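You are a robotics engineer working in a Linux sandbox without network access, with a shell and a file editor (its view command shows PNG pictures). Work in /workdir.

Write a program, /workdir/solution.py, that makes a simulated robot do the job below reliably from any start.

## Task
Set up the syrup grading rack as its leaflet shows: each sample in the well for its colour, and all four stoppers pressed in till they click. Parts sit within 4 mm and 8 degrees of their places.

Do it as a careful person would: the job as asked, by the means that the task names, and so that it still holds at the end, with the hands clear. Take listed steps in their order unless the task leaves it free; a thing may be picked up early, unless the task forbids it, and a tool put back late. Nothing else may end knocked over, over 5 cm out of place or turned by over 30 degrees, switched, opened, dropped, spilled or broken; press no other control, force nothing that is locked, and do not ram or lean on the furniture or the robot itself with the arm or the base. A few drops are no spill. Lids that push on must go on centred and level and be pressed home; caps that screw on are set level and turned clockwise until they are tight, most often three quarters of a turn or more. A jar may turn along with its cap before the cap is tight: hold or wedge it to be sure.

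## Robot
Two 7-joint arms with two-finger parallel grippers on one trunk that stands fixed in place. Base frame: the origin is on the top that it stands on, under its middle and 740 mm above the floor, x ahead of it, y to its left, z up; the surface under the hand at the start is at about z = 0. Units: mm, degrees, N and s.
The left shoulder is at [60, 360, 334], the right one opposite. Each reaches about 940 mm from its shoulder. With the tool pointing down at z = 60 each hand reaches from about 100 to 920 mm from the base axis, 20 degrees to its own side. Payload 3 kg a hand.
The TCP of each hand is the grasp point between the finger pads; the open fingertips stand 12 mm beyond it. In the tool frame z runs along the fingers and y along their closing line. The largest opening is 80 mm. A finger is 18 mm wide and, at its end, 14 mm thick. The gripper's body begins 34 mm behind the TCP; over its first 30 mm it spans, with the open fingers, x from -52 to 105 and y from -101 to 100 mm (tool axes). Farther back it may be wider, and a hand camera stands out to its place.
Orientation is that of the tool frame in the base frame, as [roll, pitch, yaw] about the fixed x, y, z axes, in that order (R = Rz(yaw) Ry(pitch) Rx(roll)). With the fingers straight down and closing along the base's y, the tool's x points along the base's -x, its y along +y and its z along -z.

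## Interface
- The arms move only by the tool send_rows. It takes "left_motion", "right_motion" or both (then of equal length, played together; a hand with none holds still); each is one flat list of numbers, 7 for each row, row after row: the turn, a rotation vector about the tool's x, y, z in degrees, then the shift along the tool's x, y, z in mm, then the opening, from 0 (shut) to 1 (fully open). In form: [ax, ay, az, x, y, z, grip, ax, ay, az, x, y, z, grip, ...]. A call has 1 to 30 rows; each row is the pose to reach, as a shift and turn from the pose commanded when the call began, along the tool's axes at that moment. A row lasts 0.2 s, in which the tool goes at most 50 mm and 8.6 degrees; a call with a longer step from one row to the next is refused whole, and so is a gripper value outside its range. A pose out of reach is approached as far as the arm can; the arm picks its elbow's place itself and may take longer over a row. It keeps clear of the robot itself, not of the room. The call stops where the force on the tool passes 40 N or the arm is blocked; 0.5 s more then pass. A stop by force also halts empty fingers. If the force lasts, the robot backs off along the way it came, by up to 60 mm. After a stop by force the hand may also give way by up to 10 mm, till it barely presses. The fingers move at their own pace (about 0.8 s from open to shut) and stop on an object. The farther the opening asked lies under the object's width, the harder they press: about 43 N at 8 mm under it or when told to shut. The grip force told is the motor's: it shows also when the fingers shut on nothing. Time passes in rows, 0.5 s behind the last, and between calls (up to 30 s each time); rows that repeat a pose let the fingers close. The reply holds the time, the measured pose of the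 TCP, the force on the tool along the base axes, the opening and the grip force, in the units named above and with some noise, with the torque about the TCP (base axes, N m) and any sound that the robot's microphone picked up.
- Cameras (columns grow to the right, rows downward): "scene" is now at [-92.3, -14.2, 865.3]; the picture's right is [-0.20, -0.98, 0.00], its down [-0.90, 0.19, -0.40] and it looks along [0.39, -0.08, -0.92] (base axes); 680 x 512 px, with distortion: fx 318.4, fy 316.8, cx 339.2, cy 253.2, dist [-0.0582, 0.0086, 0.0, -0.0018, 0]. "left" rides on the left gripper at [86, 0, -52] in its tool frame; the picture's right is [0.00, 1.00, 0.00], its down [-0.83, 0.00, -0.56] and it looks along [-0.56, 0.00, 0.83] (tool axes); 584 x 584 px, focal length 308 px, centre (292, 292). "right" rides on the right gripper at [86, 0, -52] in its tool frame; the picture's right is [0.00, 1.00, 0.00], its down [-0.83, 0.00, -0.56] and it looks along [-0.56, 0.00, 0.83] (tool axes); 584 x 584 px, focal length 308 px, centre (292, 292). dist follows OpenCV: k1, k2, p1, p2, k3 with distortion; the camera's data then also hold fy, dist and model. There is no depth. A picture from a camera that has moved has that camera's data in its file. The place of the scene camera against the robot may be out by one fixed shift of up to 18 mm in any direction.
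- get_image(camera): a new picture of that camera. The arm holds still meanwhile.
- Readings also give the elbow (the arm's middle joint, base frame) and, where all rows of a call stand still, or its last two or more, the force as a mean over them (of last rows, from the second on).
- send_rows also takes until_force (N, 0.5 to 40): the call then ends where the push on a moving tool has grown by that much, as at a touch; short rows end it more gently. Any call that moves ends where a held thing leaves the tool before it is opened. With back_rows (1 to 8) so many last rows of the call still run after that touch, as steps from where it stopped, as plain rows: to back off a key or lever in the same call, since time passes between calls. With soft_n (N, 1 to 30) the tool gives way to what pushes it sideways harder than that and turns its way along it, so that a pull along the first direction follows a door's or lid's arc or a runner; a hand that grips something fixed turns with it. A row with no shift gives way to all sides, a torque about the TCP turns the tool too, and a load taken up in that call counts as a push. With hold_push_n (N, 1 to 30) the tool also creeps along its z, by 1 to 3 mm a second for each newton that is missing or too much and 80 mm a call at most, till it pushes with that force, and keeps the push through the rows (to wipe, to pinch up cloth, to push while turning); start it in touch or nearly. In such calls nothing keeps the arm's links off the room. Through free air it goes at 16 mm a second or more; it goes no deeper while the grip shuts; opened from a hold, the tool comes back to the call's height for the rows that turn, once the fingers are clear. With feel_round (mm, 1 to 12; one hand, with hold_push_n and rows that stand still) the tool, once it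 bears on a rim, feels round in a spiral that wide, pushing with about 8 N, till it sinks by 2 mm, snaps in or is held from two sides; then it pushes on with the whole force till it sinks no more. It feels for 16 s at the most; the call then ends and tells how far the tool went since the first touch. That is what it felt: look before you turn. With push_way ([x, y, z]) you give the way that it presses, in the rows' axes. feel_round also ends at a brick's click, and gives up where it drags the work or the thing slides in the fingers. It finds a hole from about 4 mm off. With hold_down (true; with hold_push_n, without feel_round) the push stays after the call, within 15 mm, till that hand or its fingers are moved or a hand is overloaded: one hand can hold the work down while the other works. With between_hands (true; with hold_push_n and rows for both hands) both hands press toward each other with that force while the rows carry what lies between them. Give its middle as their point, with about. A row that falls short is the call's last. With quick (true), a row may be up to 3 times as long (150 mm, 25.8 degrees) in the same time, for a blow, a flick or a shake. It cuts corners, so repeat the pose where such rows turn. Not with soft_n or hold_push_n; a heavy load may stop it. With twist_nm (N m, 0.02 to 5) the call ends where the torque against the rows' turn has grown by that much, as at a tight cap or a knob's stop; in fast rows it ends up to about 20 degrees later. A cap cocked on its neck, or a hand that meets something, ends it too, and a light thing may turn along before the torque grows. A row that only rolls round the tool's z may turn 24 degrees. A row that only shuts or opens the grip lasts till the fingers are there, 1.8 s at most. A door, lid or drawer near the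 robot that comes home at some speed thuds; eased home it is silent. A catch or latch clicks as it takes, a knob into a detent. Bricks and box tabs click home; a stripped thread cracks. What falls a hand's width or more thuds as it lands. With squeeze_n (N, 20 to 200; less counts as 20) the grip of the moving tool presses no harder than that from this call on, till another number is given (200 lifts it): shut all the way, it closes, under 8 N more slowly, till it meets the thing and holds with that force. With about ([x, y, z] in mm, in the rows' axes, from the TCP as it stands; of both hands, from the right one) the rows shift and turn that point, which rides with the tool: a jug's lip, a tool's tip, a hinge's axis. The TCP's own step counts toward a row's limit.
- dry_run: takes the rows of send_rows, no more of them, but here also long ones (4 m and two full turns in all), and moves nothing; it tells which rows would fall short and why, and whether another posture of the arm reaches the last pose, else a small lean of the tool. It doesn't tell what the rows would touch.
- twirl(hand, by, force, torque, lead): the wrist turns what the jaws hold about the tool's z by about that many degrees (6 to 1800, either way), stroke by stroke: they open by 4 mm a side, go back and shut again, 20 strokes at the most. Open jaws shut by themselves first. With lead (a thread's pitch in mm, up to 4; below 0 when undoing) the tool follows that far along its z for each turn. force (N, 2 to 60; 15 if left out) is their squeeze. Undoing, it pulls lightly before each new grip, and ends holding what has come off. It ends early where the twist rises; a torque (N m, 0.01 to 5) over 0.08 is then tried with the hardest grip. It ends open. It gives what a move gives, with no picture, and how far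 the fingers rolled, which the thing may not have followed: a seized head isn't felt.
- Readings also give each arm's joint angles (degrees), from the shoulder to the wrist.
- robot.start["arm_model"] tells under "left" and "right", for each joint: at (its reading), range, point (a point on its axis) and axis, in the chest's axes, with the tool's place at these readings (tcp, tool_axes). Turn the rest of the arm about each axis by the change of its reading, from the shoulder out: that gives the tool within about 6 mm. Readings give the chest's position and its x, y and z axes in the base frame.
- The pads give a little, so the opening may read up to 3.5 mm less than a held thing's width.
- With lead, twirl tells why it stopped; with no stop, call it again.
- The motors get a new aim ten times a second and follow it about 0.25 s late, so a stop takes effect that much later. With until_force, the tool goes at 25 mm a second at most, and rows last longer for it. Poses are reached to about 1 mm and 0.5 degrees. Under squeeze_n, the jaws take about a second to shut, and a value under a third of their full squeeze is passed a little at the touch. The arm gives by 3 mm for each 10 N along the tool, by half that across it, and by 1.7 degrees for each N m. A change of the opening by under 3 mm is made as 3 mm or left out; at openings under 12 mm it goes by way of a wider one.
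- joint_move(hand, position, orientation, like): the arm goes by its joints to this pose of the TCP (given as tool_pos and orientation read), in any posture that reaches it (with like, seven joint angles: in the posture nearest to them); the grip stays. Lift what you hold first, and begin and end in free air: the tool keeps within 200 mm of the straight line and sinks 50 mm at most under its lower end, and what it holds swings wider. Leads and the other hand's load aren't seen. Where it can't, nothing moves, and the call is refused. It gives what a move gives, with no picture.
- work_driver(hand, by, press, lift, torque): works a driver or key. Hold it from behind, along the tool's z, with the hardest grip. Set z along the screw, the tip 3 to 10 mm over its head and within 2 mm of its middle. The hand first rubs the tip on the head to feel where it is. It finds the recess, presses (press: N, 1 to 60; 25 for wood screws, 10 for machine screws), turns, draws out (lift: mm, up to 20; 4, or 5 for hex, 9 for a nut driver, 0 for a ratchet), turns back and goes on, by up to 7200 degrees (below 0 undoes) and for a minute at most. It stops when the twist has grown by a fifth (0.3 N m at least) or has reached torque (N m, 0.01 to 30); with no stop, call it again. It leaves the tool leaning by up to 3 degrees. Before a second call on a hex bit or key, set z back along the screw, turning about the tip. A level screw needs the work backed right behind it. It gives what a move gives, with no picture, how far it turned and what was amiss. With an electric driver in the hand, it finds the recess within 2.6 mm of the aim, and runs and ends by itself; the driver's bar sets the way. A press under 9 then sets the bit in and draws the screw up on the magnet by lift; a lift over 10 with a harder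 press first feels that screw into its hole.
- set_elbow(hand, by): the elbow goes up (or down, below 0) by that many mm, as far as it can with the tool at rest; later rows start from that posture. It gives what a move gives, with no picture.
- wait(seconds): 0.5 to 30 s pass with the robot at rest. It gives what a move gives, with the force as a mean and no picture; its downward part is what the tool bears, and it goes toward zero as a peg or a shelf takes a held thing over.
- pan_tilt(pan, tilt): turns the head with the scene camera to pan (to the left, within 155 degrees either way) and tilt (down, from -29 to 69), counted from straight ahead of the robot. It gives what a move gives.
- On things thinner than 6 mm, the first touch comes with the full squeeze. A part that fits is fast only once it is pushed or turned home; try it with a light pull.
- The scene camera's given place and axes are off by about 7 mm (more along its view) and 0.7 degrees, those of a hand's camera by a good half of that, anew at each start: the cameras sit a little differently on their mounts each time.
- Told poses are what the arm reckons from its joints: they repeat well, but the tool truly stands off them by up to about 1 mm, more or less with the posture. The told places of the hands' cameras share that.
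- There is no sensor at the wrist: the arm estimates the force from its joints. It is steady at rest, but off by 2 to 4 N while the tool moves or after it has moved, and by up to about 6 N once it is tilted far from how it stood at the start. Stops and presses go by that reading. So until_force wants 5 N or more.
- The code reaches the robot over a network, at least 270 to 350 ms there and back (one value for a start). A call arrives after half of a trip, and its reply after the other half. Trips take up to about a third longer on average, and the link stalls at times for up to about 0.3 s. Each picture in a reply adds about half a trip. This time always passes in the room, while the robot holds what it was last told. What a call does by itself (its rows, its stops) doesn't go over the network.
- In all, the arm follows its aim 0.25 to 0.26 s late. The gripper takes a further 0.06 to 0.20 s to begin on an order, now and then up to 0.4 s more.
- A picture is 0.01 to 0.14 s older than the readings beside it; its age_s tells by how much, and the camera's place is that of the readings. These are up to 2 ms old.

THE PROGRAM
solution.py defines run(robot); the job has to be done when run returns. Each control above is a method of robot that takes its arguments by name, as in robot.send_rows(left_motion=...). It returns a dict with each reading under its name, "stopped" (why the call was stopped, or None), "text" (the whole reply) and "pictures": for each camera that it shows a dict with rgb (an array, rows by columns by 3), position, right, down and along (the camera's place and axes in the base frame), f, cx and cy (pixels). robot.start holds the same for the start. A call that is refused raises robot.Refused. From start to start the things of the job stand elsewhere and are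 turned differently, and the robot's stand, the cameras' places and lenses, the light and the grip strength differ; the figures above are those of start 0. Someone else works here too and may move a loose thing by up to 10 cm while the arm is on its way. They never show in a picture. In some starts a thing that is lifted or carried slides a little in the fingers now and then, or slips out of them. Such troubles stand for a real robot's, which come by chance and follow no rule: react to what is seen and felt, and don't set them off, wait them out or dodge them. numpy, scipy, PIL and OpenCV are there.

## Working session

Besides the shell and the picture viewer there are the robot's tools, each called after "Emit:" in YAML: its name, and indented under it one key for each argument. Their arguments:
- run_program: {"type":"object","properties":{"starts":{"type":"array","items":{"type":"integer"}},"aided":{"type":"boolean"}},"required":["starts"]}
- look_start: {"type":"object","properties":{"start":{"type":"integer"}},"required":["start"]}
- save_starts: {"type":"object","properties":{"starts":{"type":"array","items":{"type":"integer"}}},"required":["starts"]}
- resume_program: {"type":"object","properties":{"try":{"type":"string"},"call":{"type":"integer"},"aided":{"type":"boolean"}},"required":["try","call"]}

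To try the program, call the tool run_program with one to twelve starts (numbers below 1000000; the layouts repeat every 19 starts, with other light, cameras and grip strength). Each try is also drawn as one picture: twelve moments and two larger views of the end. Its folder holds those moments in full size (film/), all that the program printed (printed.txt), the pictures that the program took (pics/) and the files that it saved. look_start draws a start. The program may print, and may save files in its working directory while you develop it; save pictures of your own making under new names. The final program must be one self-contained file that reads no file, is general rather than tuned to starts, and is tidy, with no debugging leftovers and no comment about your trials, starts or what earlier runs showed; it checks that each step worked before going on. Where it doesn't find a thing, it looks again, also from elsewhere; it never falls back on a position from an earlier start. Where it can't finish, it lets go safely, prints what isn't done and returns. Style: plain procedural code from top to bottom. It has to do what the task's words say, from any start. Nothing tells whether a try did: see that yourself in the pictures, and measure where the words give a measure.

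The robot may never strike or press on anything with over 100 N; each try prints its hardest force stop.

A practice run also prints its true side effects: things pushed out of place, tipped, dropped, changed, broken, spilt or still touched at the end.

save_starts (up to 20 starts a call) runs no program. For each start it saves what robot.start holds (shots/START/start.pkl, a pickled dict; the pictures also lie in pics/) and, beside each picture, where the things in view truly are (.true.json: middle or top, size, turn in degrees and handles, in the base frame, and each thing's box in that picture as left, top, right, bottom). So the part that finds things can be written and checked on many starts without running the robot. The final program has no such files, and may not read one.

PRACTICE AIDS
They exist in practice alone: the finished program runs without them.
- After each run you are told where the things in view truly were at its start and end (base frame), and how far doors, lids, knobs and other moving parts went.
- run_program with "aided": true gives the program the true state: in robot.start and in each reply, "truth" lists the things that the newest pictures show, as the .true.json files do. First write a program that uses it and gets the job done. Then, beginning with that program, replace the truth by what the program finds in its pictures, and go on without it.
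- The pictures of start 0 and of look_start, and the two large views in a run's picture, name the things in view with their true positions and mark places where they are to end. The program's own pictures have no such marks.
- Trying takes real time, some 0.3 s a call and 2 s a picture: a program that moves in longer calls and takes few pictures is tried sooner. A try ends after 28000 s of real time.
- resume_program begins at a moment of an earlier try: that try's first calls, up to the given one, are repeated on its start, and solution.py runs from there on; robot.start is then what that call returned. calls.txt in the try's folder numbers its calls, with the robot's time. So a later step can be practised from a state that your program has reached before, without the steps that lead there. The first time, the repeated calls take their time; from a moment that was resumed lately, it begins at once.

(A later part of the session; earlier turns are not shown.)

```bash
cd /workdir; ls; ls src dev; wc -l src/*; cat src/10_head.py src/20_geom.py src/25_shapes.py
```

```text
__pycache__
dev
pics
runs
shots
solution.py
src
start0
dev:
base0.py
build.sh
lib.py
m1.py
m2.py
m3.py
mounts
sheet.py
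t.py
t_cal.py
t_plan.py
truthlib.py
x_collect.py
x_manip1.py
x_manip2.py
x_test1.py
x_test2.py
x_test3.py
x_test4.py

src:
10_head.py
20_geom.py
25_shapes.py
30_motion.py
40_views.py
45_fit.py
50_rack.py
60_plan.py
   25 src/10_head.py
   74 src/20_geom.py
   97 src/25_shapes.py
  323 src/30_motion.py
   91 src/40_views.py
  112 src/45_fit.py
   84 src/50_rack.py
  136 src/60_plan.py
  942 total
"""Sets up the syrup grading rack: four samples, four stoppers, the hydrometer, the backing plate.

Units are mm, degrees and N. A tool pose is a place with a heading (the way that the hand camera
faces) and a lean about the closing line (above 0 with the camera side up).
"""
from itertools import product
from types import SimpleNamespace as Record

import cv2
import numpy as np
from scipy import ndimage
from scipy.optimize import least_squares
from scipy.spatial.transform import Rotation

HANDS = ("left", "right")
UP = np.array([0.0, 0.0, 1.0])
HIGH = 320.0  # a height of the TCP that clears everything on the table
PARKED = np.array([20.0, -42.0, 0.0, 72.0, 0.0, 90.0, -45.0])  # joint angles of an arm put away, high up

# The rack in its own frame: x runs from the golden well to the round hole, y toward the slot.
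RACK_TOP, RACK_FLOOR, RACK_HALF = 40.0, 16.0, (135.0, 40.0)
WELLS, WELL_HALF = [(-105.0, -12.0), (-50.0, -12.0), (5.0, -12.0), (60.0, -12.0)], 15.8
HOLE, HOLE_RADIUS = (112.0, -12.0), 8.6
SLOT, SLOT_HALF = (-22.5, 27.0), (101.2, 2.6)


# ---------------------------------------------------------------- geometry

def turn(axis, degrees):
    return Rotation.from_euler(axis, degrees, degrees=True).as_matrix()


def spin(vector):
    return Rotation.from_rotvec(vector, degrees=True).as_matrix()


def spin_of(matrix):
    return Rotation.from_matrix(matrix).as_rotvec(degrees=True)


def tool_axes(heading, lean):
    return turn("z", heading) @ turn("y", 180.0 + lean)


def wrap(angle, period=360.0):
    return (angle + period / 2) % period - period / 2


def length(vector):
    return np.linalg.norm(vector, axis=-1)


def unit(vector):
    return vector / np.maximum(length(vector), 1e-9)[..., None]


def bearing(vector):
    return np.degrees(np.arctan2(vector[..., 1], vector[..., 0]))


def way(degrees):
    angle = np.radians(degrees)
    return np.stack([np.cos(angle), np.sin(angle), 0 * angle], -1)


def placed(pose, points):
    """Points of a level thing with the pose (x, y, z, yaw), in the base frame."""
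    return np.asarray(points, float) @ turn("z", pose[3]).T + pose[:3]


def corners(low, high):
    return np.array([[x, y, z] for x in (low[0], high[0]) for y in (low[1], high[1])
                     for z in (low[2], high[2])], float)


def line_marks(start, end, count):
    """Marks along an edge: rows of a point and the edge's direction there."""
    start, end = np.array(start, float), np.array(end, float)
    share = (np.arange(count)[:, None] + 0.5) / count
    return np.hstack([start + share * (end - start), np.tile(unit(end - start), (count, 1))])


def ring_marks(x, y, z, radius, count):
    angles = (np.arange(count) + 0.5) * 360.0 / count
    return np.hstack([radius * way(angles) + [x, y, z], way(angles + 90)])


def frame_marks(x, y, z, half_x, half_y, pitch, inset=1.5):
    """Marks round a level rectangle, counter-clockwise."""
    sides = []
    for angle, out, half in ((0, half_x, half_y), (90, half_y, half_x), (180, half_x, half_y), (270, half_y, half_x)):
        middle, along = np.array([x, y, z]) + out * way(angle), (half - inset) * way(angle + 90)
        sides.append(line_marks(middle - along, middle + along, max(2, int(2 * half / pitch))))
    return np.vstack(sides)


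def moved_marks(marks, axes, origin):
    return np.hstack([marks[:, :3] @ axes.T + origin, marks[:, 3:6] @ axes.T])


# ---------------------------------------------------------------- things

def lathe(profile, count=24):
    """Vertices of a body of revolution from (radius, z) pairs."""
    return np.vstack([radius * way(np.arange(count) * 360.0 / count) + z * UP for radius, z in profile])


def skin(low, high, pitch):
    """Points all over the faces of a box."""
    ticks = [np.linspace(a, b, max(2, int((b - a) / pitch) + 2)) for a, b in zip(low, high)]
    grid = np.stack(np.meshgrid(*ticks), -1).reshape(-1, 3)
    return grid[((grid == low) | (grid == high)).any(1)]


def rod(radius, low, high, pitch=5.0, count=12):
    return lathe([(radius, z) for z in np.linspace(low, high, int((high - low) / pitch) + 2)], count)


def leaflet_face():
    across, up = np.meshgrid(np.linspace(-210, 210, 43), np.linspace(0, 1, 29))
    return np.stack([across, 123 * up, 265 * up], -1).reshape(-1, 3)


def tray_points():
    rim = frame_marks(0, -3, 12, 114, 99, 5, 0)[:, :3]
    sockets = [lathe([(11, 14)], 8) + [x, -63, 0] for x in (-72, -24, 24, 72)]
    clips = [skin((x - 12, 55, 6), (x + 12, 75, 20), 8) for x in (-70, 70)]
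    return np.vstack([rim, rim - [0, 0, 6], rod(12, 6, 30)] + sockets + clips)


CLOUDS = {
    "rack": skin((-137, -42, 0), (137, 42, RACK_TOP), 8),
    "sample": np.vstack([skin((-15, -15, 0), (15, 15, 54), 6), rod(10.5, 56, 73), [[0, 0, 73]]]),
    "stopper": np.vstack([rod(11.5, -7, 7), rod(5.5, -16, -9, count=6), [[0, 0, 7]]]),
    "hydrometer": np.vstack([rod(8, 0, 55, count=8), rod(4, 58, 131, 4, 4)]),
    "plate": skin((-100, -2, 0), (100, 2, 90), 7),
    "leaflet": leaflet_face(),
    "tray": tray_points(),
}


def new_thing(kind, origin, axes=np.eye(3)):
    return Record(kind=kind, origin=np.array(origin, float), axes=axes, home=False)


def cloud_of(thing):
    return CLOUDS[thing.kind] @ thing.axes.T + thing.origin


def obstacles(job, arm, without=None):
    """Points on everything that is known to stand in an arm's way."""
    load = arm.load and arm.load.thing
    clouds = [cloud_of(thing) for thing in job.things if thing is not without and thing is not load]
    return np.vstack(clouds + [job.clutter, job.body] + [other.at_rest for other in job.arms if other is not arm])


def hand_boxes(opening):
    """The hand as boxes (low, high) in the tool frame: fingers, body, lead, camera and wrist."""
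    boxes = []
    for half_x, inner, outer, low, high in ((9.5, 0, 15, -6, 12), (10, 2, 21, -18, -6), (11, 6, 27, -34, -18)):
        boxes.append([(-half_x, opening / 2 + inner, low), (half_x, opening / 2 + outer, high)])
        boxes.append([(-half_x, -opening / 2 - outer, low), (half_x, -opening / 2 - inner, high)])
    boxes += [[(-23, -102, -60), (23, 102, -34)], [(-32, -102, -150), (32, 102, -60)],
              [(-53, -17, -97), (-23, 17, -48)], [(23, -9, -106), (80, 9, -70)],
              [(70, -17, -97), (110, 17, -48)], [(-46, -46, -260), (46, 46, -100)]]
    return np.array(boxes, float)


GUARD = np.array([[(-57.0, -20.0, -97.0), (0.0, 20.0, -34.0)]])  # what the robot adds to the hand to guard itself


def box_gap(boxes, origin, axes, points, table=2.0):
    """The least distance (up to 30) from boxes that ride with a tool to the points; below 0 if they meet the table."""
    middle, half = boxes.mean(1), (boxes[:, 1] - boxes[:, 0]) / 2
    if (origin[2] + middle @ axes[2] - half @ np.abs(axes[2])).min() < table:
        return -1.0
    local = (points - origin) @ axes
    local = local[((local > boxes[:, 0].min(0) - 30) & (local < boxes[:, 1].max(0) + 30)).all(1)]
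    out = np.abs(local[:, None] - middle) - half
    return (length(np.maximum(out, 0)) + np.minimum(out.max(-1), 0)).min(initial=30.0)


def robot_points(arms):
    """The arms' feet with the margin that the robot keeps from them, their columns, and the foot of the mast."""
    foot, column = lathe([(84, z) for z in range(0, 140, 12)], 48), lathe([(66, z) for z in range(150, 280, 20)])
    return np.vstack([foot + arm.shoulder + [9, -4 * arm.side, 0] for arm in arms]
                     + [column + arm.shoulder for arm in arms] + [skin((-90, -60, 0), (80, 60, 120), 15)])


def parked_points(arm):
    """The shoulder and the upper arm of a parked arm."""
    _, _, hinges, axes = forward(arm, PARKED)
    ball = lathe([(62 * np.cos(angle), 62 * np.sin(angle)) for angle in np.linspace(-1.3, 1.3, 7)], 14)
    middles = [hinges[1] + along * axes[1] for along in (-68, -34, 0, 34, 68)]
    middles += [hinges[1] + share * (hinges[3] - hinges[1]) for share in (0.2, 0.4, 0.6)]
    return np.vstack([ball + middle for middle in middles])
```

```bash
cd /workdir; cat src/30_motion.py
```

```text
# ---------------------------------------------------------------- arms

class Setback(Exception):
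    """A step didn't work out as planned."""


def camera_of(picture):
    axes = np.array([picture["right"], picture["down"], picture["along"]], float).T
    return np.array(picture["position"], float), Rotation.from_matrix(axes).as_matrix()


def new_arm(start, hand):
    model, chest = start["arm_model"][hand], np.array(start["chest position"])
    axes = unit(np.array(model["axis"], float))
    cross = np.array([np.cross(np.eye(3), axis) for axis in axes])
    points = np.array(model["point"], float) + chest
    place, tool = np.array(start[hand + "_tool_pos"], float), turn("xyz", start[hand + "_orientation"])
    eye, camera = camera_of(start["pictures"][hand])
    arm = Record(hand=hand, side=1 if hand == "left" else -1, zero=np.array(model["at"], float),
                  limits=np.array(model["range"], float), points=points, axes=axes, cross=cross,
                  shoulder=points[0] * [1, 1, 0], tcp=np.array(model["tcp"], float) + chest,
                  tool=Rotation.from_matrix(np.array(model["tool_axes"], float).T).as_matrix(),
                  eye=tool.T @ (eye - place), camera=tool.T @ camera,
                  opening=80.0, load=None, mount=np.zeros(6), pose=None, parked=False)
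    arm.at_rest = parked_points(arm)
    return arm


def forward(arm, joints):
    """The tool's place and axes, and each joint's point and axis, at these joint angles."""
    angles = np.radians(joints - arm.zero)[:, None, None]
    steps = np.eye(3) + np.sin(angles) * arm.cross + (1 - np.cos(angles)) * (arm.cross @ arm.cross)
    rotation, shift, points, axes = np.eye(3), np.zeros(3), np.empty((7, 3)), np.empty((7, 3))
    for i in range(7):
        points[i], axes[i] = rotation @ arm.points[i] + shift, rotation @ arm.axes[i]
        rotation = rotation @ steps[i]
        shift = points[i] - rotation @ arm.points[i]
    return rotation @ arm.tcp + shift, rotation @ arm.tool, points, axes


def joints_toward(arm, joints, pose):
    """The joint angles nearest to these that reach a pose close by, as the arm itself picks them."""
    goal = tool_axes(pose[3], pose[4])
    for _ in range(3):
        tcp, tool, hinges, axes = forward(arm, joints)
        skew = goal @ tool.T - tool @ goal.T
        error = np.r_[(pose[:3] - tcp) / 300, skew[2, 1] / 2, skew[0, 2] / 2, skew[1, 0] / 2]
        jacobian = np.vstack([np.cross(axes, tcp - hinges).T / 300, axes.T])
        joints = joints + np.degrees(jacobian.T @ np.linalg.solve(jacobian @ jacobian.T + 1e-4 * np.eye(6), error))
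    return joints, length(error) < 0.01


def spare_range(arm, joints):
    """Degrees left to the nearest joint limit, or to a straight elbow."""
    return min(np.minimum(joints - arm.limits[:, 0], arm.limits[:, 1] - joints).min(), joints[3] - 36)


def links_clear(arm, joints, points):
    hinges = forward(arm, joints)[2]
    forearm = hinges[3] + np.linspace(0, 1, 7)[:, None] * (hinges[4] - hinges[3])
    tall = points[points[:, 2] > forearm[:, 2].min() - 85]
    return forearm[:, 2].min() > 90 and length(tall[:, None] - forearm).min(initial=99) > 70


def posture_after(arm, joints, poses, points):
    """The joint angles after these poses, or None where a joint runs out or the forearm meets something."""
    for pose in poses:
        before = joints
        joints, reached = joints_toward(arm, joints, pose)
        if not reached or spare_range(arm, joints) < 2 or np.abs(joints - before).max() > 35 \
                or not links_clear(arm, joints, points):
            return None
    return joints


def natural_joints(arm, pose):
    """The posture with the elbow up that reaches a pose, or None."""
    pose = headings_for(arm, pose)
    facing = bearing(pose[:3] - arm.shoulder)
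    joints = np.array([-arm.side * facing, 15, 0, 130, 0, 35, arm.side * (pose[3] - facing)])
    start = np.r_[forward(arm, joints)[0], pose[3], 0]
    for share in np.linspace(0, 1, 7)[1:]:
        joints, reached = joints_toward(arm, joints, start + share * (pose - start))
    return joints if reached and spare_range(arm, joints) > 3 else None


def tool_now(job, arm):
    return np.array(job.now[arm.hand + "_tool_pos"], float), turn("xyz", job.now[arm.hand + "_orientation"])


def joints_now(job, arm):
    return np.array(job.now[arm.hand + "_joint angles"], float)


def width_now(job, arm):
    return job.now[arm.hand + "_grip_width"]


def pose_now(job, arm):
    """The measured pose as (x, y, z, heading, lean), the heading counted on through whole turns."""
    place, axes = tool_now(job, arm)
    near = bearing(place - arm.shoulder) + arm.side * joints_now(job, arm)[6] if arm.pose is None else arm.pose[3]
    heading = near + wrap(bearing(axes[:, 1]) - 90 - near)
    return np.r_[place, heading, np.degrees(np.arctan2(axes[2, 0], -axes[2, 2]))]


def shifted(pose, shift):
    return pose + np.r_[shift, 0, 0]


def leg(start, end, pace=40.0):
    """Poses from start to end that begin and end gently, at most pace mm apart."""
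    change = end - start
    rows = max(length(change[:3]) / pace, length(change[3:]) / 7.5)
    count = int(np.ceil(rows * 1.2)) + (rows > 1)
    weights = np.minimum(1.0, 0.5 * np.minimum(np.arange(count) + 1, count - np.arange(count)))
    return [start + share * change for share in np.cumsum(weights) / weights.sum()] if count else [end]


def route(arm, start, end, height, timing):
    """Up to a height, across while keeping off the shoulder, and down. The hand turns early, on the way or late."""
    top = max(height, start[2], end[2])
    first, last = np.r_[start[:2], top, start[3:]], np.r_[end[:2], top, end[3:]]
    middle = {"early": np.r_[first[:3], last[3:]], "late": np.r_[last[:3], first[3:]]}.get(timing)
    stops = [start, first, last, end] if middle is None else [start, first, middle, last, end]
    poses = []
    for a, b in zip(stops, stops[1:]):
        if np.abs(a - b).max() < 0.05:
            continue
        near = [min(length(pose[:2] - arm.shoulder[:2]), 350.0) for pose in (a, b)]
        for pose in leg(a, b, 36.0):
            share = length(pose[:2] - a[:2]) / max(length(b[:2] - a[:2]), 1e-6)
            out = pose[:2] - arm.shoulder[:2]
            pose[:2] += unit(out) * max(0.0, near[0] + share * (near[1] - near[0]) - length(out))
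            poses.append(pose)
    return poses or [end]


def headings_for(arm, pose):
    """The pose with its heading put into the range of the arm's last joint."""
    facing = bearing(pose[:3] - arm.shoulder)
    middle = facing + arm.side * arm.limits[6].mean()
    return np.r_[pose[:3], middle + wrap(pose[3] - middle), pose[4]]


def gap_at(boxes, pose, points):
    return box_gap(boxes, pose[:3], tool_axes(pose[3], pose[4]), points)


def find_route(arm, joints, start, end, points, boxes):
    """The lowest route that the joints can follow and that clears everything: (poses, joints at its end)."""
    end = headings_for(arm, end)
    under = -min((corners(*box) @ tool_axes(0, lean)[2]).min() for box in boxes for lean in (start[4], end[4]))
    near = length(end[:2] - start[:2]) < 100 and abs(end[3] - start[3]) < 30
    for clear in (30.0, 65.0, 115.0, 160.0, 210.0, 300.0)[0 if near else 2:]:
        for timing in ("along", "late", "early"):
            poses = route(arm, start, end, clear + max(under, 12.0), timing)
            crossing = [pose for pose in poses
                        if min(np.abs(pose - other)[[0, 1, 3, 4]].max() for other in (start, end)) > 1]
            if all(gap_at(boxes, pose, points) > 14 for pose in crossing):
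                reached = posture_after(arm, joints, poses, points)
                if reached is not None:
                    return poses, reached
    return None, None


def rows_for(job, arm, poses):
    place, axes = tool_now(job, arm)
    rows = [np.r_[spin_of(axes.T @ tool_axes(pose[3], pose[4])), axes.T @ (pose[:3] - place), arm.opening / 80]
            for pose in poses]
    return {arm.hand + "_motion": [float(value) for value in np.concatenate(rows)]}


def send(job, arm, poses, **options):
    """Plays poses in one call and returns why it was stopped, if it was."""
    job.now = job.robot.send_rows(**rows_for(job, arm, poses), **options)
    arm.pose, arm.parked = poses[-1], False
    if job.now["stopped"] or length(tool_now(job, arm)[0] - arm.pose[:3]) > 3:
        arm.pose = np.r_[tool_now(job, arm)[0], pose_now(job, arm)[3:] if len(poses) > 8 else arm.pose[3:]]
    return job.now["stopped"]


def follow(job, arm, poses):
    """Plays a path through free air."""
    calls = -(-len(poses) // 22)
    for part in np.array_split(np.array(poses), calls):
        stopped = send(job, arm, list(part))
        if stopped or length(tool_now(job, arm)[0] - part[-1][:3]) > 6:
            arm.pose = pose_now(job, arm)
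            raise Setback(f"the {arm.hand} arm didn't get to {part[-1].round()} ({stopped})")


def go_straight(job, arm, pose, pace=40.0):
    follow(job, arm, leg(pose_now(job, arm), pose, pace))


def reachable(job, arm, poses):
    """Asks the robot whether the arm gets through these poses from where it is."""
    keep = np.unique(np.linspace(0, len(poses) - 1, min(len(poses), 30)).round().astype(int))
    try:
        return "fall short" not in job.robot.dry_run(**rows_for(job, arm, [poses[i] for i in keep]))["text"]
    except job.robot.Refused:
        return False


def load_box(hold):
    cloud = CLOUDS[hold.thing.kind] @ hold.axes.T + hold.origin
    return np.array([[cloud.min(0), cloud.max(0)]])


def carried_boxes(arm):
    """The hand's boxes, and one round its load."""
    boxes = hand_boxes(max(arm.opening, 30.0))
    return boxes if arm.load is None else np.concatenate([boxes, load_box(arm.load)])


def at_height(pose, height):
    return np.r_[pose[:2], height, pose[3:]]


def rise(job, arm, height):
    """Straight up, as far as the arm gets."""
    pose = pose_now(job, arm)
    if pose[2] < height - 2:
        send(job, arm, leg(pose, at_height(pose, height)))


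def swing_is_clear(job, arm, start, end):
    points, boxes = obstacles(job, arm), hand_boxes(80.0)
    for share in np.linspace(0, 1, 16)[1:]:
        joints = start + share * (end - start)
        tcp, tool = forward(arm, joints)[:2]
        if tcp[2] < 200 or box_gap(boxes, tcp, tool, points) < 20 or not links_clear(arm, joints, points):
            return False
    return True


def joint_move(job, arm, joints):
    tcp, tool = forward(arm, joints)[:2]
    orientation = Rotation.from_matrix(tool).as_euler("xyz", degrees=True)
    try:
        job.now = job.robot.joint_move(hand=arm.hand, position=tcp.tolist(), orientation=orientation.tolist(),
                                       like=joints.tolist())
    except job.robot.Refused as refusal:
        raise Setback(f"the {arm.hand} arm can't swing to {tcp.round()}: {refusal}")
    arm.pose, arm.parked = None, False
    arm.pose = pose_now(job, arm)
    if job.now["stopped"]:
        raise Setback(f"the {arm.hand} arm was stopped in a swing: {job.now['stopped']}")


def swing(job, arm, joints):
    """Takes the empty hand by the joints to a posture high over the table."""
    for height in (HIGH, HIGH + 70, HIGH + 140):
        rise(job, arm, height)
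        if swing_is_clear(job, arm, joints_now(job, arm), joints):
            break
    start = joints_now(job, arm)
    try:
        joint_move(job, arm, joints)
    except Setback:
        if job.now["stopped"]:
            raise
        for share in (0.33, 0.67, 1.0):
            joint_move(job, arm, start + share * (joints - start))


def park(job, arm):
    """Puts the arm away over its own shoulder."""
    if not arm.parked:
        swing(job, arm, PARKED)
        arm.parked = True


def make_room(job, arm):
    for other in job.arms:
        if other is not arm:
            park(job, other)


def posture_above(job, arm, pose, joints):
    """The posture high over a pose from which the arm comes down to it with these joint angles."""
    pose = headings_for(arm, pose)
    points, boxes = obstacles(job, arm), hand_boxes(30.0)
    for height in (HIGH, HIGH - 50, HIGH - 100):
        poses = leg(pose, at_height(pose, max(height, pose[2])))
        above = posture_after(arm, joints, poses, points)
        if above is not None and gap_at(boxes, poses[-1], points) > 25:
            return above
    return None


def travel(job, arm, pose):
    """Brings the hand to a pose over whatever stands about."""
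    points = obstacles(job, arm)
    poses, _ = find_route(arm, joints_now(job, arm), pose_now(job, arm), pose, points, carried_boxes(arm))
    if poses is None:
        raise Setback(f"the {arm.hand} arm has no way to {pose.round()}")
    follow(job, arm, poses)


def reach(job, arm, pose):
    """Brings the empty hand to a pose, in a natural posture."""
    make_room(job, arm)
    joints = natural_joints(arm, pose)
    above = None if joints is None else posture_above(job, arm, pose, joints)
    if above is None:
        raise Setback(f"the {arm.hand} arm can't reach {pose.round()}")
    poses, after = find_route(arm, joints_now(job, arm), pose_now(job, arm), pose, obstacles(job, arm), carried_boxes(arm))
    if poses is None or np.abs(after - joints).max() > 25:
        swing(job, arm, above)
        poses = leg(pose_now(job, arm), headings_for(arm, pose))
    follow(job, arm, poses)


def set_opening(job, arm, opening, **options):
    arm.opening = opening
    pose = arm.pose
    job.now = job.robot.send_rows(**{arm.hand + "_motion": [0.0] * 6 + [opening / 80]}, **options)
    arm.pose = pose
```

```bash
cd /workdir; cat src/40_views.py src/45_fit.py src/50_rack.py
```

```text
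# ---------------------------------------------------------------- pictures

def view_of(picture, arm, place, axes, opening):
    """A hand camera's picture, with the tool's pose when it was taken."""
    eye, camera = camera_of(picture)
    rgb = cv2.GaussianBlur(np.asarray(picture["rgb"], np.float32), (0, 0), 0.7)
    view = Record(arm=arm, told=(eye, camera), focal=float(picture["f"]), rgb=rgb, place=place, tool=axes,
                  opening=opening, centre=np.array([picture["cx"], picture["cy"]]) - 0.5)
    aim(view, arm.mount)
    return view


def aim(view, mount):
    """Sets the camera's true place and axes from the error of its mount."""
    eye, camera = view.told
    view.eye, view.axes, view.free = eye + camera @ mount[:3], camera @ spin(mount[3:]), None


def look(job, arm):
    picture = job.robot.get_image(camera=arm.hand)["pictures"][arm.hand]
    return view_of(picture, arm, *tool_now(job, arm), width_now(job, arm))


def project(view, points):
    local = (points - view.eye) @ view.axes
    return view.focal * local[..., :2] / np.maximum(local[..., 2:], 3.0) + view.centre


def sample(image, pixels):
    """Values of an image at pixels in an array of any shape; 0 outside it."""
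    flat = pixels.reshape(-1, 2).astype(np.float32)
    padded = np.vstack([flat, np.zeros((-len(flat) % 1024, 2), np.float32)]).reshape(-1, 1024, 2)
    values = cv2.remap(image, padded, None, cv2.INTER_LINEAR)
    return values.reshape((-1,) + image.shape[2:])[:len(flat)].reshape(pixels.shape[:-1] + image.shape[2:])


def blot(mask, view, vertices, margin):
    """Clears the pixels of a mask that a convex body covers."""
    hull = cv2.convexHull(np.clip(project(view, vertices), -4000, 4000).round().astype(np.int32))
    cv2.fillConvexPoly(mask, hull, 0)
    cv2.polylines(mask, [hull], True, 0, 2 * margin + 1)


def free_pixels(view):
    """1 where the hand doesn't hide the room."""
    if view.free is None:
        view.free = np.pad(np.ones(np.subtract(view.rgb.shape[:2], 4), np.uint8), 2)
        for box in hand_boxes(view.opening)[:7]:
            blot(view.free, view, corners(*box) @ view.tool.T + view.place, 3 if view.arm.mount.any() else 16)
    return view.free


def plan_grid(low, high, pitch):
    """Points of a level grid, x along the columns."""
    xs, ys = (np.arange(a, b + 0.01, pitch) for a, b in zip(low, high))
    return np.stack([*np.meshgrid(xs, ys), np.zeros((len(ys), len(xs)))], -1)


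def from_above(view, image, points):
    """An image laid out on a grid of points, and where it is valid."""
    pixels = project(view, points)
    return sample(image, pixels), sample(free_pixels(view), pixels) > 0


def find_edges(view, marks, reach, free):
    """The strongest edge within reach pixels across each mark: its pixel, the normal, and its contrast (0 if none)."""
    pixels = project(view, marks[:, :3])
    along = unit(project(view, marks[:, :3] + 0.5 * marks[:, 3:6]) - pixels)
    normals, steps = along[:, ::-1] * [1, -1], np.arange(-reach - 1, reach + 1.1, 0.5)
    line = pixels[:, None] + normals[:, None] * steps[:, None]
    colours = sum(sample(view.rgb, line + shift * along[:, None]) for shift in (-1, 0, 1)) / 3
    slope = length(colours[:, 2:] - colours[:, :-2]) / np.sqrt(colours[:, 1:-1].mean(-1) + 30)
    before, here, after = slope[:, :-2], slope[:, 1:-1], slope[:, 2:]
    peaks = here * (here >= before) * (here > after) / (1 + (steps[2:-2] / reach) ** 2)
    index, best = np.arange(len(marks)), peaks.argmax(1)
    before, here, after = before[index, best], here[index, best], after[index, best]
    offsets = steps[2:-2][best] + 0.25 * np.clip((before - after) / np.minimum(before - 2 * here + after, -1e-6), -1, 1)
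    visible = (sample(free, pixels) > 0) & ((marks[:, :3] - view.eye) @ view.axes[:, 2] > 20)
    return pixels + normals * offsets[:, None], normals, here * (peaks[index, best] > 0), visible


def solve(misfit, state, start, spread, scale, rounds=3):
    """Lessens errors in pixels, heeding those over the scale less, with a state that is expected near its start."""
    for _ in range(rounds):
        errors = misfit(state)
        slopes = np.array([misfit(state + step) - errors for step in 0.01 * np.eye(len(state))]) / 0.01
        weighted = slopes / (1 + (errors / scale) ** 2)
        state = state - np.linalg.solve(weighted @ slopes.T + np.diag(spread ** -2.0),
                                        weighted @ errors + (state - start) / spread ** 2)
    return state

# ---------------------------------------------------------------- fitting shapes to pictures

def facing(marks, normal):
    return np.hstack([marks, np.tile(normal, (len(marks), 1))])


def sample_shape():
    square = np.vstack([10.8 * 2 ** 0.5 * way(45.0 + angle) + 4 * way(angle + np.linspace(0, 90, 5))
                        for angle in (0, 90, 180, 270)])
    body = np.vstack([square + 0.4 * UP, square + 49.5 * UP, lathe([(9.3, 60)])])
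    shoulder = [facing(line_marks(14.8 * way(angle) - 10 * way(angle + 90) + 49.5 * UP,
                                  14.8 * way(angle) + 10 * way(angle + 90) + 49.5 * UP, 10), way(angle) + 0.1 * UP)
                for angle in (0.0, 90.0, 180.0, 270.0)]
    rings = [facing(ring_marks(0, 0, 73, radius, 24), UP) for radius in (9.3, 6.5)]
    return Record(parts=[body, lathe([(9.3, 60), (9.3, 73)])], creases=np.vstack(shoulder + rings))


def stopper_shape():
    rings = [facing(ring_marks(0, 0, z, radius, count), np.sign(z) * UP)
             for radius, z, count in ((10.2, 6.5, 20), (5.0, -16.5, 10))]
    return Record(parts=[lathe([(11.0, -6.5), (11.3, 0), (11.2, 4), (10.2, 6.5)]), lathe([(6, -6.5), (5, -16.5)], 16)],
                  creases=np.vstack(rings))


SHAPES = {
    "sample": sample_shape(),
    "stopper": stopper_shape(),
    "hydrometer": Record(parts=[lathe([(4, 0), (8, 6), (8, 46), (4, 55)], 16), lathe([(4, 55), (4, 129), (2, 131)], 16)],
                         creases=np.zeros((0, 9))),
    "plate": Record(parts=[corners((-100, -2, 0), (100, 2, 90))], creases=np.zeros((0, 9))),
    "rack": Record(parts=[corners((-135, -40, 0), (135, 40, RACK_TOP))], creases=np.zeros((0, 9))),
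    "leaflet": Record(parts=[np.array([[x, y, z] for x in (-210, 210) for y, z in ((0, 0), (123, 265))], float)],
                      creases=np.zeros((0, 9))),
}


def parts_of(thing):
    return [part @ thing.axes.T + thing.origin for part in SHAPES[thing.kind].parts]


def marks_of(view, thing):
    """The outlines and creases that a thing shows to a camera, in the thing's own frame."""
    shape, eye = SHAPES[thing.kind], (view.eye - thing.origin) @ thing.axes
    marks = [shape.creases[((eye - shape.creases[:, :3]) * shape.creases[:, 6:]).sum(1) > 0, :6]]
    nearer = []
    for part in sorted(shape.parts, key=lambda part: length(part.mean(0) - eye)):
        pixels = project(view, part @ thing.axes.T + thing.origin)
        order = cv2.convexHull(pixels.astype(np.float32), returnPoints=False).ravel()
        sides, run = np.roll(part[order], -1, 0) - part[order], length(np.roll(pixels[order], -1, 0) - pixels[order])
        ends = np.cumsum(np.minimum(run, 800) + 1e-6)
        stops = np.linspace(0, ends[-1], int(np.clip(ends[-1] / 3, 16, 40 + ends[-1] / 10)), endpoint=False) + 1e-7
        index = np.searchsorted(ends, stops)
        share = 1 - (ends[index] - stops) / (np.minimum(run, 800) + 1e-6)[index]
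        outline = np.hstack([part[order][index] + share[:, None] * sides[index], unit(sides[index])])
        for hull in nearer:
            shown = project(view, outline[:, :3] @ thing.axes.T + thing.origin)
            outline = outline[[cv2.pointPolygonTest(hull, tuple(pixel), True) < -1 for pixel in shown.tolist()]]
        marks.append(outline)
        nearer.append(pixels[order].astype(np.float32))
    return np.vstack(marks)


def unhidden(view, thing, others):
    """1 where neither the hand nor other things hide a thing."""
    free = free_pixels(view).copy()
    middle = np.vstack(parts_of(thing)).mean(0)
    for other in others:
        for part in parts_of(other) if other is not thing and other.kind in SHAPES else []:
            sight = unit(middle - view.eye)
            nearest = part[length(np.cross(part - view.eye, sight)).argmin()]
            if ((part - view.eye) @ view.axes[:, 2]).min() > 5 and (nearest - middle) @ sight < 0 \
                    and part[:, 2].max() > middle[2]:
                blot(free, view, part, 2)
    return free


def fit(thing, views, spread, reaches, others=(), frame=np.eye(3)):
    """A copy of a thing, moved so that its edges meet those in the pictures.

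    The spread tells how far it may be off: shifts and turns along the frame's axes. The reaches are in mm.
    The copy's support is the share of its edges that each picture confirms, its count how many it could.
    """
    found, state, spread = Record(**vars(thing)), np.zeros(6), np.array(spread, float)
    masks = [unhidden(view, thing, others) for view in views]

    def pose(state):
        return spin(frame @ state[3:]) @ thing.axes, thing.origin + frame @ state[:3]

    def errors_in(edge, axes, origin):
        return ((project(edge.view, edge.points @ axes.T + origin) - edge.pixels) * edge.normals).sum(1)

    def misfit(state):
        return np.concatenate([errors_in(edge, *pose(state)) * edge.weights for edge in edges])

    for reach in (*reaches, 0.0):
        edges = []
        for view, free in zip(views, masks):
            marks = marks_of(view, found)
            pixels_per_mm = view.focal / length(found.origin - view.eye)
            pixels, normals, contrast, visible = find_edges(view, moved_marks(marks, found.axes, found.origin),
                                                            max(2.0, round(reach * pixels_per_mm)), free)
            edges.append(Record(view=view, points=marks[visible, :3], pixels=pixels[visible], normals=normals[visible],
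                                weights=np.clip(contrast[visible] - 0.25, 0, 1), slack=0.8 + 0.25 * pixels_per_mm))
        if reach:
            state = solve(misfit, state, np.zeros(6), spread, 0.5 + reach * 0.4, 2)
            found.axes, found.origin = pose(state)
    agreed = [edge.weights * np.exp(-(errors_in(edge, *pose(state)) / edge.slack) ** 2) for edge in edges]
    found.count = np.array([len(values) for values in agreed])
    found.support = np.array([values.sum() for values in agreed]) / np.maximum(found.count, 1)
    found.score = (found.support @ found.count) / (found.count.sum() + 10)
    return found

# ---------------------------------------------------------------- finding the rack, and the cameras' mounts

def rack_marks():
    wells = [frame_marks(x, y, RACK_TOP, WELL_HALF, WELL_HALF, 4, 2.5) for x, y in WELLS]
    return np.vstack(wells + [ring_marks(*HOLE, RACK_TOP, HOLE_RADIUS, 20), frame_marks(*SLOT, RACK_TOP, *SLOT_HALF, 6),
                              frame_marks(0, 0, RACK_TOP, *RACK_HALF, 7, 4)])


def rack_pattern(yaw, pitch):
    """The rack's top as a pattern: 1 in its openings, below 0 on the wood between them."""
    x, y, _ = np.moveaxis(plan_grid((-144, -144), (144, 144), pitch) @ turn("z", yaw), -1, 0)
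    dark = (abs(x - SLOT[0]) < SLOT_HALF[0]) & (abs(y - SLOT[1]) < SLOT_HALF[1])
    dark |= np.hypot(x - HOLE[0], y - HOLE[1]) < HOLE_RADIUS
    for well in WELLS:
        dark |= np.maximum(abs(x - well[0]), abs(y - well[1])) < WELL_HALF
    wood = (abs(x) < RACK_HALF[0] - 2) & (abs(y) < RACK_HALF[1] - 2) & ~dark
    return (dark / dark.sum() - wood / wood.sum()).astype(np.float32)


def spot_rack(view, middle, span, yaws):
    """The best match of the rack's pattern within a span round a place: (score, pose)."""
    pitch = 2.0
    grid = plan_grid(middle[:2] - span - 144, middle[:2] + span + 144, pitch)
    red, valid = from_above(view, np.log(view.rgb[..., 0] + 10), grid + RACK_TOP * UP)
    around = cv2.morphologyEx(np.where(valid, red, 0), cv2.MORPH_CLOSE, np.ones((25, 25), np.uint8))
    dark = (np.clip((around - red - 0.15) / 0.3, 0, 1) * valid).astype(np.float32)
    best = (-1.0, None)
    for yaw in yaws:
        _, score, _, (column, row) = cv2.minMaxLoc(cv2.matchTemplate(dark, rack_pattern(yaw, pitch), cv2.TM_CCORR))
        best = max(best, (score, np.r_[grid[row + 72, column + 72], yaw]), key=lambda entry: entry[0])
    return best


def finger_marks(opening):
    """Edges of the black pads, in the tool's frame."""
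    edges = [((8.8, 9.4, -3.5), (8.8, 9.4, 7.5)), ((-7, 8.6, -5.5), (7, 8.6, -5.5)),
             ((8.8, 3, 9.55), (8.8, 12, 9.55)), ((-8.8, 1.5, -5.55), (-8.8, 6.5, -5.55))]
    marks = np.vstack([line_marks(start, end, 6) for start, end in edges]) + [0, opening / 2, 0, 0, 0, 0]
    return np.vstack([marks, marks * [1, -1, 1, 1, -1, 1]])


def calibrate(arm, views, guess):
    """Fits the error of a hand camera's mount to its pictures of the rack and the fingers. Returns the rack's pose."""
    spotted = [(view, *spot_rack(view, guess, 24, guess[3] + np.arange(-4, 4.1, 1.0))) for view in views]
    outline = corners((-135, -40, RACK_TOP), (135, 40, RACK_TOP))[::2]
    seen = [(view, project(view, placed(pose, outline))) for view, score, pose in spotted if score > 0.45]
    if len(seen) < 3:
        raise Setback(f"the {arm.hand} camera didn't see the rack often enough")
    # The state: the rack's pose, the mount's error, and the arm's own small error in each picture.
    start = np.r_[guess, np.zeros(6 + 6 * len(seen))]
    spread = np.r_[30, 30, 0.01, 10, 5, 5, 5, 0.4, 0.4, 0.4, np.tile([0.5, 0.5, 0.5, 0.08, 0.08, 0.08], len(seen))]

    def shown(state, index, marks, on_rack):
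        view = seen[index][0]
        aim(view, state[4:10] + on_rack * state[10:].reshape(-1, 6)[index])
        return moved_marks(marks, *((turn("z", state[3]), state[:3]) if on_rack else (view.tool, view.place)))

    def corner_errors(state):
        marks = np.hstack([outline, outline])
        return np.concatenate([(project(view, shown(state, index, marks, True)[:, :3]) - pixels).ravel() / 3
                               for index, (view, pixels) in enumerate(seen)])

    def edge_errors(state):
        return np.concatenate([((project(seen[index][0], shown(state, index, marks, on_rack)[:, :3]) - pixels)
                                * normals).sum(1) for index, marks, on_rack, pixels, normals in edges])

    state = solve(corner_errors, start, start, spread, 3.0, 5)
    for reach in (5.0, 3.0, 3.0, 2.0, 1.5):
        arm.mount, edges = state[4:10], []
        for (index, (view, _)), on_rack in product(enumerate(seen), (True, False) if reach < 5 else (True,)):
            marks = rack_marks() if on_rack else finger_marks(view.opening)
            in_room = shown(state, index, marks, on_rack)
            pixels, normals, contrast, visible = find_edges(view, in_room, reach * (1 if on_rack else 2), free_pixels(view))
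            good = (visible | (not on_rack)) & (contrast > 0.5)
            edges.append((index, marks[good], on_rack, pixels[good], normals[good]))
        state = solve(edge_errors, state, start, spread, reach / 3)
    errors = np.abs(edge_errors(state))
    if np.median(errors) > 0.7 or len(errors) < 400:
        raise Setback(f"the {arm.hand} camera's pictures of the rack don't agree")
    arm.mount = state[4:10]
    for view in views:
        aim(view, arm.mount)
    return state[:4], np.median(errors), state[10:].reshape(-1,6).std(0)
```

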